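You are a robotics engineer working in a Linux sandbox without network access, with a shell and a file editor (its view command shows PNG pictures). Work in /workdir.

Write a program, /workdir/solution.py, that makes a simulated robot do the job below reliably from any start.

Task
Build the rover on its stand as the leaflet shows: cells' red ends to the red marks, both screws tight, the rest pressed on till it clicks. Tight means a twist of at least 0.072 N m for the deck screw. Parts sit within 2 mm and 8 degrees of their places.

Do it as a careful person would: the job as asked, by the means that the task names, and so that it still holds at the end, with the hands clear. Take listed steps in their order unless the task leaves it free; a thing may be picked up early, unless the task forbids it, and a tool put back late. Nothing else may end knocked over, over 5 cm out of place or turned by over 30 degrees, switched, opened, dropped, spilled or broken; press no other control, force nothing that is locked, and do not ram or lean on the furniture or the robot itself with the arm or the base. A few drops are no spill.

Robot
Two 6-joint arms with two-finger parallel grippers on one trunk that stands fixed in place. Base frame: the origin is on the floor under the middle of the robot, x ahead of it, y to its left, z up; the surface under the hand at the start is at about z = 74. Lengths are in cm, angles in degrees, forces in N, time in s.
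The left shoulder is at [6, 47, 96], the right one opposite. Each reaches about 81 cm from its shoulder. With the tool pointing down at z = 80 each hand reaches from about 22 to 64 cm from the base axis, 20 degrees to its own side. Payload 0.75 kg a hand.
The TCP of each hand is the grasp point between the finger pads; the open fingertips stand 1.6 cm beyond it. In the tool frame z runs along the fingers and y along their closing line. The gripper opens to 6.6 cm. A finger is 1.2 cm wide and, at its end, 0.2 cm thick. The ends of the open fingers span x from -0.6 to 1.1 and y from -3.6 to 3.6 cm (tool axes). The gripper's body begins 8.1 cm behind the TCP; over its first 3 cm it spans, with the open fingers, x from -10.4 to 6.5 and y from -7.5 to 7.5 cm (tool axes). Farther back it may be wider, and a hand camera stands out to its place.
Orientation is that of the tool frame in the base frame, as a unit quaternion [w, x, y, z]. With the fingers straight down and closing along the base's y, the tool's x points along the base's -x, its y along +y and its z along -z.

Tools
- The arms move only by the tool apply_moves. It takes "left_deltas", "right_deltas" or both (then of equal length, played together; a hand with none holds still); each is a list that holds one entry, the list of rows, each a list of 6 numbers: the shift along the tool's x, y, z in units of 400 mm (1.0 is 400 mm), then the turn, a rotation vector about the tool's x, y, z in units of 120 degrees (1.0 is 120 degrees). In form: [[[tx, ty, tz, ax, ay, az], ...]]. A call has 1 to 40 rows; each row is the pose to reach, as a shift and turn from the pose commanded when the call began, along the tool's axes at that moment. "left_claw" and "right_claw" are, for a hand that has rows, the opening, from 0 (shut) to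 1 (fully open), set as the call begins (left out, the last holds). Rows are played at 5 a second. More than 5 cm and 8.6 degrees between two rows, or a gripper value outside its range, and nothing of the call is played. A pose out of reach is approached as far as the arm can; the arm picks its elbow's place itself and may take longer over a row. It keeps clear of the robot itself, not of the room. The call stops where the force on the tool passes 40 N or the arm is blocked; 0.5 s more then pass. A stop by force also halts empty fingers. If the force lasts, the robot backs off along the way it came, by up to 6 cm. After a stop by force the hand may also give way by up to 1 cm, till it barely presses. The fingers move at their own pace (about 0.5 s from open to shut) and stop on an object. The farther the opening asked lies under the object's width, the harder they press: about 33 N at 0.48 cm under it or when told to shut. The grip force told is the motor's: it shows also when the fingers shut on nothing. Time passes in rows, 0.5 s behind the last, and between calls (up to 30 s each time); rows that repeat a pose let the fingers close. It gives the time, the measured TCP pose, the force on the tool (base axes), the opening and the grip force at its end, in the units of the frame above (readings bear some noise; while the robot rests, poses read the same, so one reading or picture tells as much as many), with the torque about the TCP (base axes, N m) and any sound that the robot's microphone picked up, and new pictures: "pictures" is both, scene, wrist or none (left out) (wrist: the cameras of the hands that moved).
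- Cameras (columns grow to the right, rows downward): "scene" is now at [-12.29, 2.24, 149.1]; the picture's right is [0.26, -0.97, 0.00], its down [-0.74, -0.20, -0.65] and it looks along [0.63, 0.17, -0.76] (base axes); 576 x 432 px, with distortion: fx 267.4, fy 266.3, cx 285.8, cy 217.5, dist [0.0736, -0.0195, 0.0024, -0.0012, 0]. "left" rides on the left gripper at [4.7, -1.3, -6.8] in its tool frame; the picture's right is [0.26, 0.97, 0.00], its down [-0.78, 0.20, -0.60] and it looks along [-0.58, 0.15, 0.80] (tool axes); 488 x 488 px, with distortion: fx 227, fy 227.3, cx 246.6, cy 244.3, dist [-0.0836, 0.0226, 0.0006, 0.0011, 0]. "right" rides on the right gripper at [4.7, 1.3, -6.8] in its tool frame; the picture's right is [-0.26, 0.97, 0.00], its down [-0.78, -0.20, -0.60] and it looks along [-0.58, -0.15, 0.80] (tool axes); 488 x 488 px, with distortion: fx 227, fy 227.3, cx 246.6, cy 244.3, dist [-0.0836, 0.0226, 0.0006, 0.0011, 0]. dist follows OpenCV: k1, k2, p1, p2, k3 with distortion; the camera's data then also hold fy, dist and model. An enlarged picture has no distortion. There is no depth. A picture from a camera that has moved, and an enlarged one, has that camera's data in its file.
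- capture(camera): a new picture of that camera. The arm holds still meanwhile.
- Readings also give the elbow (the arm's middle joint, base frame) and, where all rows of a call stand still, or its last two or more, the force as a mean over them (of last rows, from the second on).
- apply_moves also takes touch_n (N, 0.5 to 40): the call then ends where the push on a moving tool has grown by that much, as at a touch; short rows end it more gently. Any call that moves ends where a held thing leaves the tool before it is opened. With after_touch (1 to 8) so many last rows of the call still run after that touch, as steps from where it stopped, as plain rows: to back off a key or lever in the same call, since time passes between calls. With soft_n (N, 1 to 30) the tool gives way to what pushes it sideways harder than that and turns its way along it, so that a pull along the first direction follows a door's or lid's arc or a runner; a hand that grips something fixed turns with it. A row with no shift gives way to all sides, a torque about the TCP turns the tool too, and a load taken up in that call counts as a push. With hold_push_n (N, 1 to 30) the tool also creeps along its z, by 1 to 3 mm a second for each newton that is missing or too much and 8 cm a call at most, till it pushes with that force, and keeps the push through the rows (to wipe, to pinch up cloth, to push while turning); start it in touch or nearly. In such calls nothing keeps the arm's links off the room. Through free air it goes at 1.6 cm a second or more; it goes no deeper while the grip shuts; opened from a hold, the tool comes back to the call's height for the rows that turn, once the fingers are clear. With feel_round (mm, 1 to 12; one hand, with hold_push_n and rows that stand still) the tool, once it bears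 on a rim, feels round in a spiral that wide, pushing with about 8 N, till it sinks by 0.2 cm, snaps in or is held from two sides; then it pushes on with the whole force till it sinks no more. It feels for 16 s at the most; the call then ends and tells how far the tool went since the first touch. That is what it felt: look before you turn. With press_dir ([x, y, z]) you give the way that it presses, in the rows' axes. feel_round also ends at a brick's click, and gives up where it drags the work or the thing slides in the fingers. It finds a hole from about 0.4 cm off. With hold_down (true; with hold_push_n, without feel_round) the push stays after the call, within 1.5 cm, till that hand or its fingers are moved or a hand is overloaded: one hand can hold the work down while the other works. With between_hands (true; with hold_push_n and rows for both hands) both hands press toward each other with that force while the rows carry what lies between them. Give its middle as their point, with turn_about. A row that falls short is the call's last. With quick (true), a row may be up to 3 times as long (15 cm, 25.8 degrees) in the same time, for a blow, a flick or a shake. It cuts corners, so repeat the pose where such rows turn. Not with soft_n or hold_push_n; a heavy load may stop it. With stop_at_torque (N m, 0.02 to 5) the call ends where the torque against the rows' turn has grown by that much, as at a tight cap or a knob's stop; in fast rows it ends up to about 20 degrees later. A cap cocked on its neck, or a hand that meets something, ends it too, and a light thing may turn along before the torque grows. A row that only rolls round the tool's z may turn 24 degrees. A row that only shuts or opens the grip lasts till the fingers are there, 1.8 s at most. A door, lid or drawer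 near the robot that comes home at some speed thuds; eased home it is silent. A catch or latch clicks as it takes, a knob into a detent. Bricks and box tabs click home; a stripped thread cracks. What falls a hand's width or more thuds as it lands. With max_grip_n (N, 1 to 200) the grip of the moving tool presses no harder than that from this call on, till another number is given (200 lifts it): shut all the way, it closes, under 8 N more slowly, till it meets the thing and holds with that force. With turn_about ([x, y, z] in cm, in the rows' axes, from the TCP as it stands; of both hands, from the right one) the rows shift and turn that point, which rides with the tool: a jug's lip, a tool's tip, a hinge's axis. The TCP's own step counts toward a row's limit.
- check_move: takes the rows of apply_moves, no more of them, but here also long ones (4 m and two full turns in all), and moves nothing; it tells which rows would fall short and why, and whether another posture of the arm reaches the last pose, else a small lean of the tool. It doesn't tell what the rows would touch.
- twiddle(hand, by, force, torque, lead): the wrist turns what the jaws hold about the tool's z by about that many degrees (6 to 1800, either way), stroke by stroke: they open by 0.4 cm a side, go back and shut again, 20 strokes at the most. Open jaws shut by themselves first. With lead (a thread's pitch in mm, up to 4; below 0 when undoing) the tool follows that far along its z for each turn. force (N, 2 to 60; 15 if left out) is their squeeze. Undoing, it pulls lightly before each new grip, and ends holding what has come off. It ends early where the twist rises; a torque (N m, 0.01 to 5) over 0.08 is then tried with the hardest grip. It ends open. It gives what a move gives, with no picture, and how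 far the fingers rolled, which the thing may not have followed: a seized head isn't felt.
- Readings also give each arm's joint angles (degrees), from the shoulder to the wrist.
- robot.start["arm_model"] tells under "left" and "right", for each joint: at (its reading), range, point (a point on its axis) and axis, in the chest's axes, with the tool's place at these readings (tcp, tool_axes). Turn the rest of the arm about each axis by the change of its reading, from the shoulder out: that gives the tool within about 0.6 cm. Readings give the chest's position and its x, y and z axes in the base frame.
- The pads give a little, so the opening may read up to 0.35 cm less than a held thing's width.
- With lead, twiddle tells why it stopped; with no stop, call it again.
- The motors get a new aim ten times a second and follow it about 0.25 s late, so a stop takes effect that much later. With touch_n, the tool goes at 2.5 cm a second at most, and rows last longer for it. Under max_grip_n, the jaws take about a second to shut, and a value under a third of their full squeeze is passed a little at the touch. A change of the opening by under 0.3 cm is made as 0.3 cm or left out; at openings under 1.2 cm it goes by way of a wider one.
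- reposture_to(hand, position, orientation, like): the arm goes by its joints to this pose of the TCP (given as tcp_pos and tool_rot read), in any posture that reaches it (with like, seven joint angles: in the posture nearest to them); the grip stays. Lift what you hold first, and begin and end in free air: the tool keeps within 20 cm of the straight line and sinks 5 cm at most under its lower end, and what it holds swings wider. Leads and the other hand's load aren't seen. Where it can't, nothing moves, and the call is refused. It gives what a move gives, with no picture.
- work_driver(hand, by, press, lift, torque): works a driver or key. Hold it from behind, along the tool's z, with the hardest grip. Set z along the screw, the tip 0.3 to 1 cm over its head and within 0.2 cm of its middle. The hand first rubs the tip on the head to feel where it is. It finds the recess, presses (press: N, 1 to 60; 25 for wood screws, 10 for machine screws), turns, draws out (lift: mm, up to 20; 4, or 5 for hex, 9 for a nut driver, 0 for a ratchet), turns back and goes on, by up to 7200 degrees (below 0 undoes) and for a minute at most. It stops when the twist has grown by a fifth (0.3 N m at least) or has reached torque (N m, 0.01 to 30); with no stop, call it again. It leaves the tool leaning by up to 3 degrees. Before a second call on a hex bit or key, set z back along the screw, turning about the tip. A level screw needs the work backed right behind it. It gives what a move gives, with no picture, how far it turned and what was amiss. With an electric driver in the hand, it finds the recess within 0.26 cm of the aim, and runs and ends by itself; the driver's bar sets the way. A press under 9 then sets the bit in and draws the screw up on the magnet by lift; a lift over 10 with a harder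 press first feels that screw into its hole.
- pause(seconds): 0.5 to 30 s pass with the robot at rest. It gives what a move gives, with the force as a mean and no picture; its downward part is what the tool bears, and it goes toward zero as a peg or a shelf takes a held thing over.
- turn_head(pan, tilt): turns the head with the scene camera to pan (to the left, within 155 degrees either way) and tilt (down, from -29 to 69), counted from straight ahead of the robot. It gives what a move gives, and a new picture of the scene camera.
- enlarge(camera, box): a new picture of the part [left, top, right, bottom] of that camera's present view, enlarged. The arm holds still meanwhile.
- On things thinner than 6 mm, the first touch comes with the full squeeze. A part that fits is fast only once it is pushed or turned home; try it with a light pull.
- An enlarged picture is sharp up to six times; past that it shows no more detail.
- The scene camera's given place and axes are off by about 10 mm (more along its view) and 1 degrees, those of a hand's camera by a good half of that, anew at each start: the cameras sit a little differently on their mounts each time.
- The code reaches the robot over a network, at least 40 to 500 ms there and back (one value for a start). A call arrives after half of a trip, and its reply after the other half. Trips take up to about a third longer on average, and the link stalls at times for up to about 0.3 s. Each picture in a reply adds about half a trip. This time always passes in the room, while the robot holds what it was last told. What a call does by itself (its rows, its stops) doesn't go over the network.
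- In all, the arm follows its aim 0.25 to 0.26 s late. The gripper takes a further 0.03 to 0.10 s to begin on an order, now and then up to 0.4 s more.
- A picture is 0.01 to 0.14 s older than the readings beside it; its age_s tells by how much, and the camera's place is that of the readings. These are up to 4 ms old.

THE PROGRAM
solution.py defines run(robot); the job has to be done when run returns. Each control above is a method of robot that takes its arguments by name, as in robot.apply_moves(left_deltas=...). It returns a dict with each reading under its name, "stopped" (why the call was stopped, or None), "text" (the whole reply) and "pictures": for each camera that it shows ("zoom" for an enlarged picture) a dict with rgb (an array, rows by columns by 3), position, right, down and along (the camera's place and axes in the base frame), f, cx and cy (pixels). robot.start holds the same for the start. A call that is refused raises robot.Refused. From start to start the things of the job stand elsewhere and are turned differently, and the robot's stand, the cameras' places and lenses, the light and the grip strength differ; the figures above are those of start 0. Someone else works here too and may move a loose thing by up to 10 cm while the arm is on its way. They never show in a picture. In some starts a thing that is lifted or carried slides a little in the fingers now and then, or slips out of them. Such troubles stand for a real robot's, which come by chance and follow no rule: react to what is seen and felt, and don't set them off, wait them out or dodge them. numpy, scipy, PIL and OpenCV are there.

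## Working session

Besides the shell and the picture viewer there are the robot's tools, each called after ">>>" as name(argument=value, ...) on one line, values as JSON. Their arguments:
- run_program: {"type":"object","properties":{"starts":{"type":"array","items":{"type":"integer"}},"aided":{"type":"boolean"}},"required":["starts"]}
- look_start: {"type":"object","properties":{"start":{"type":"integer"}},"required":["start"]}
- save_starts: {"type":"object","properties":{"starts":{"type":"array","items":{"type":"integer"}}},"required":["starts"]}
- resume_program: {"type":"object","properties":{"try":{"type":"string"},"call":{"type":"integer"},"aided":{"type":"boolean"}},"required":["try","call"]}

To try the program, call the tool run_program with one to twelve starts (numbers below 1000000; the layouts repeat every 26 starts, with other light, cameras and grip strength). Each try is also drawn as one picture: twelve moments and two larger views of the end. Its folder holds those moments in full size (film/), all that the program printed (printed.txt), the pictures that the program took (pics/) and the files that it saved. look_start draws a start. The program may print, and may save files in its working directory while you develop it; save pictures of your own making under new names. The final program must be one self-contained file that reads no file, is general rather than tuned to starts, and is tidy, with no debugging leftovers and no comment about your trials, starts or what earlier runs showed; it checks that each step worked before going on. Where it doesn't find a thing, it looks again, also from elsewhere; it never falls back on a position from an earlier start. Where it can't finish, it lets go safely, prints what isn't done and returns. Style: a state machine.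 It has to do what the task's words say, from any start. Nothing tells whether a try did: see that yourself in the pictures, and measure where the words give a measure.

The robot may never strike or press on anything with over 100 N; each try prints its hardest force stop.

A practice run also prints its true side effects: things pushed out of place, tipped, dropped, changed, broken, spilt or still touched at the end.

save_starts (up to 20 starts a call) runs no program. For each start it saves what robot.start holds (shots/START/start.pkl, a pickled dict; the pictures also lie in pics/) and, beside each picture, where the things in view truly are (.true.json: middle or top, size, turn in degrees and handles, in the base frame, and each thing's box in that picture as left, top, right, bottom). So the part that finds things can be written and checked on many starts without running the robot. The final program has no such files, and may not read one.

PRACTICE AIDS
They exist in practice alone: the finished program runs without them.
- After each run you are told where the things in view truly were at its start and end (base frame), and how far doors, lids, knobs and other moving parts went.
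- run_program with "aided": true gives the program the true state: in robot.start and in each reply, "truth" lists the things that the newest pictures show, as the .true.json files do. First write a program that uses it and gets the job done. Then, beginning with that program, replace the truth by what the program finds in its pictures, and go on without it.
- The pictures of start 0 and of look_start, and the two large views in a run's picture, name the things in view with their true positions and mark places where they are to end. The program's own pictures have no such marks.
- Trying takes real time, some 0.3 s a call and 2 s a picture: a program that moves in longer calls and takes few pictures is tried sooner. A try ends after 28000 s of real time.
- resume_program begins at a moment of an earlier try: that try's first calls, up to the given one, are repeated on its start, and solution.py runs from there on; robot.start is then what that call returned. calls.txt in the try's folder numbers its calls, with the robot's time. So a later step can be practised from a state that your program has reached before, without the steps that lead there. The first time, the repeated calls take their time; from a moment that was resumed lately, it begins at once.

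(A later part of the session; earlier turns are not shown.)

View /workdir/v/a.png

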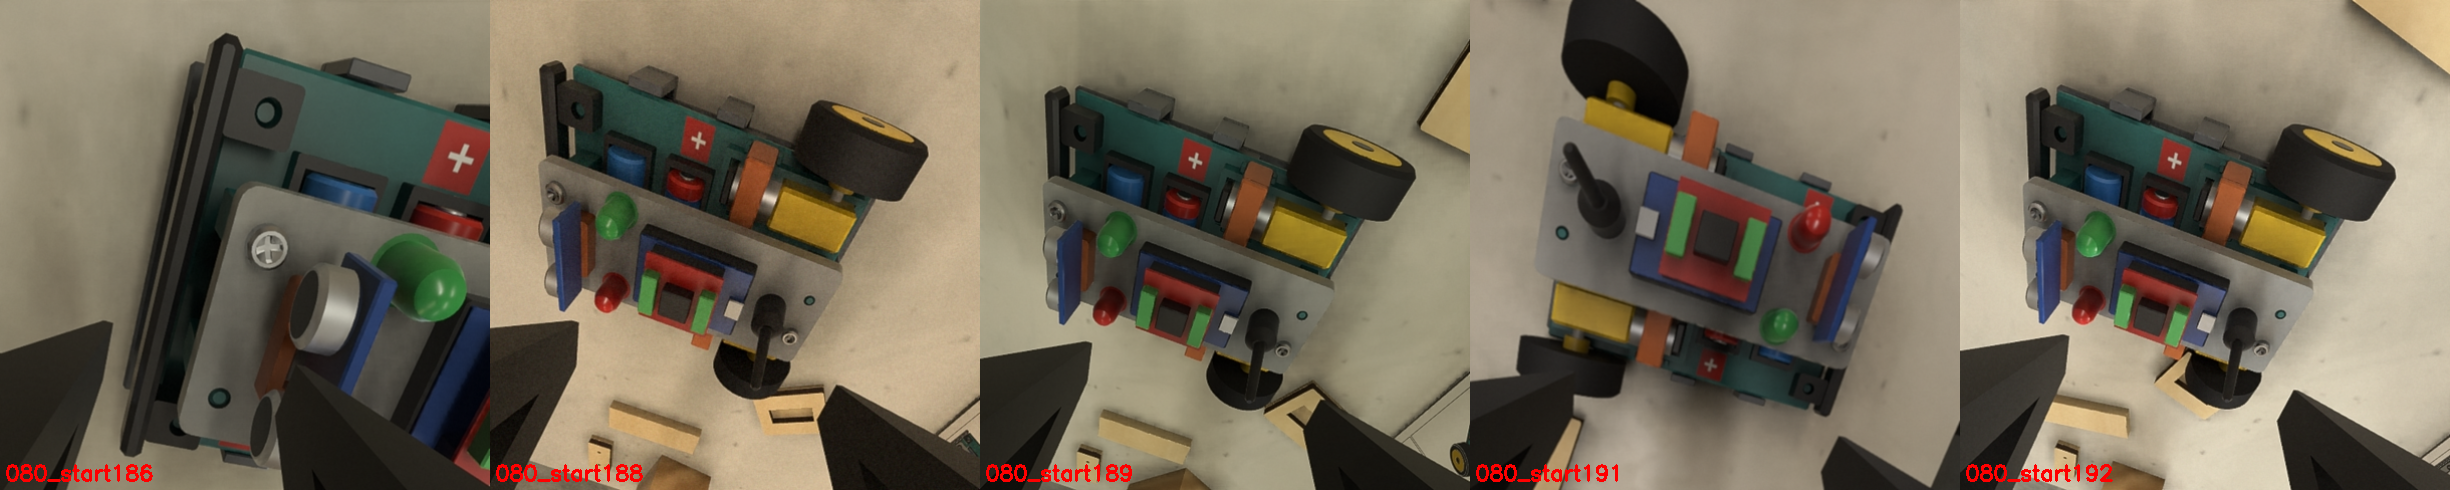

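View /workdir/v/b.png

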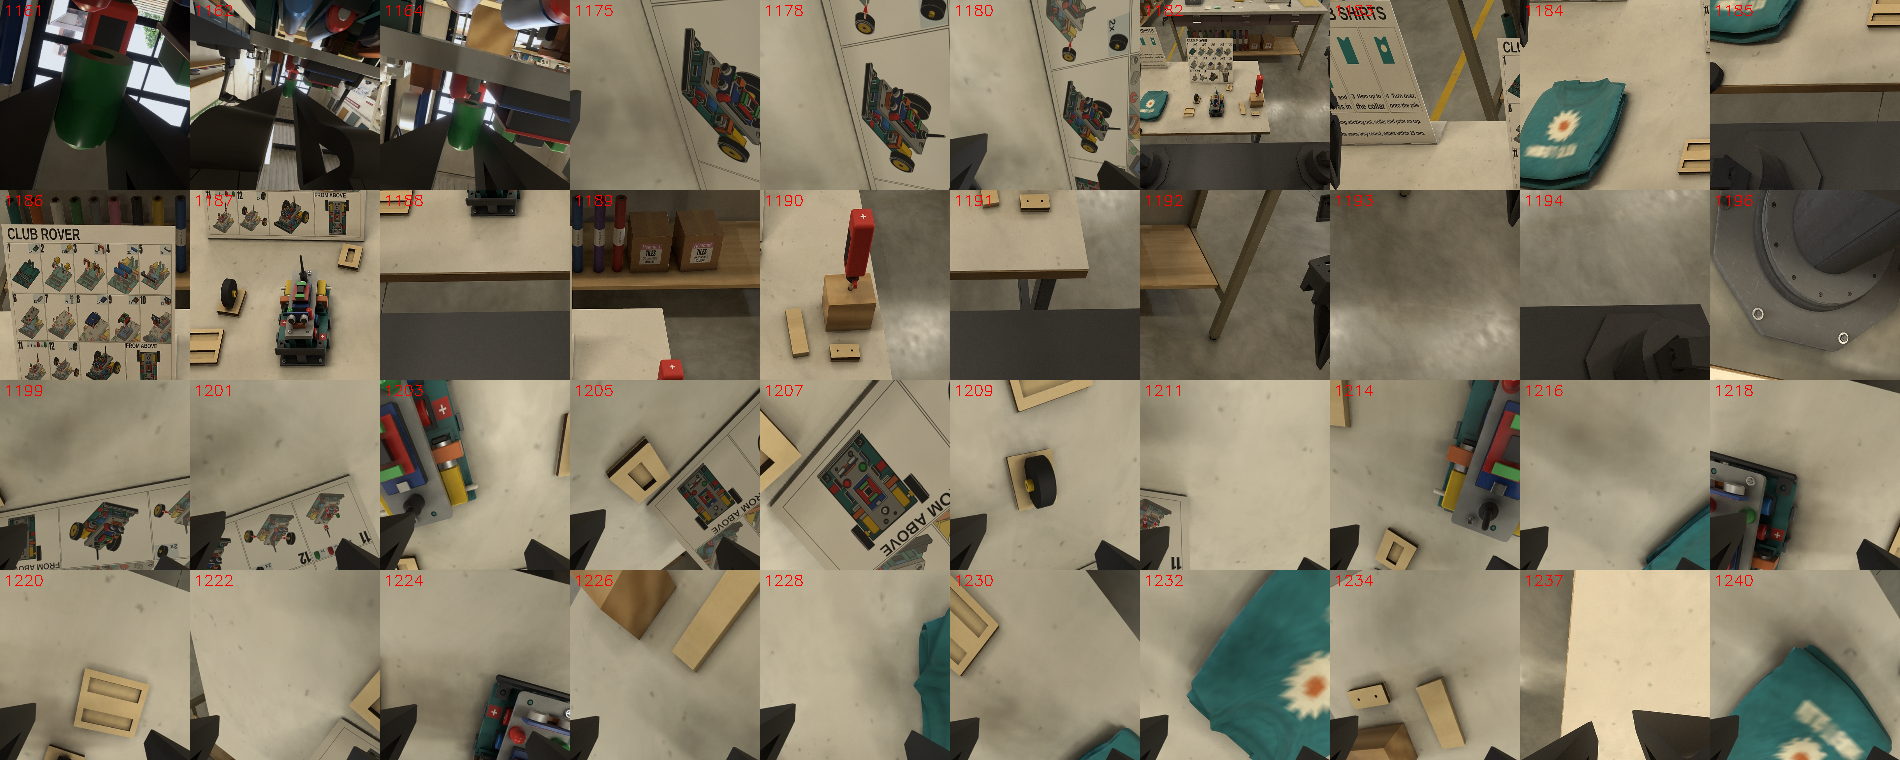

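View /workdir/runs/080_start186/film.png

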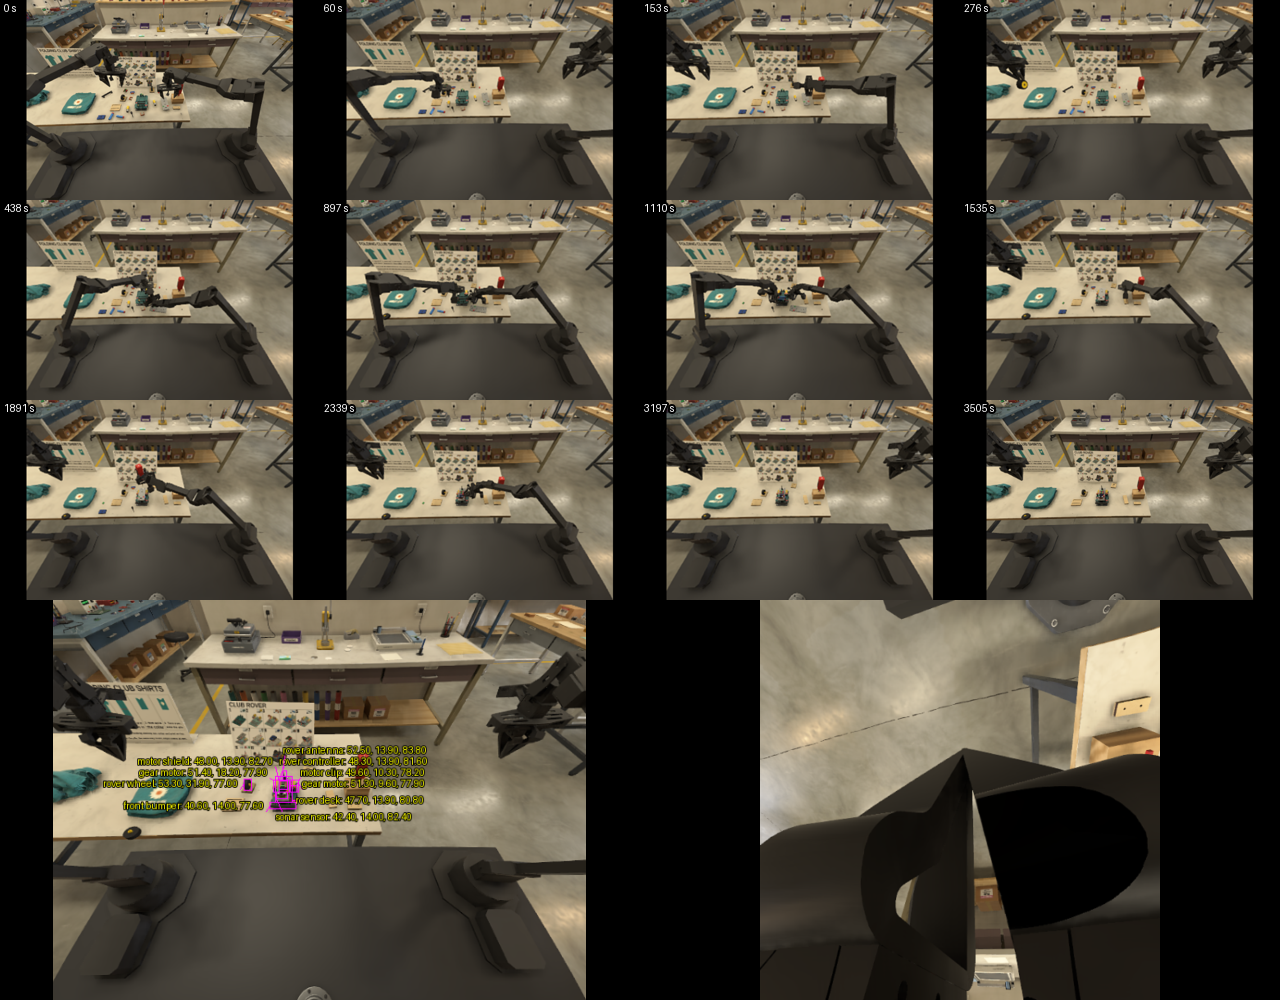

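```bash
cd /workdir; cmp solution.py runs/080_start192/solution.py && cmp solution.py runs/079_start183/solution.py && echo "same as tested"; grep -c -E "open\(|pickle|\.true\.json|truth" solution.py
```

```text
same as tested
0
```

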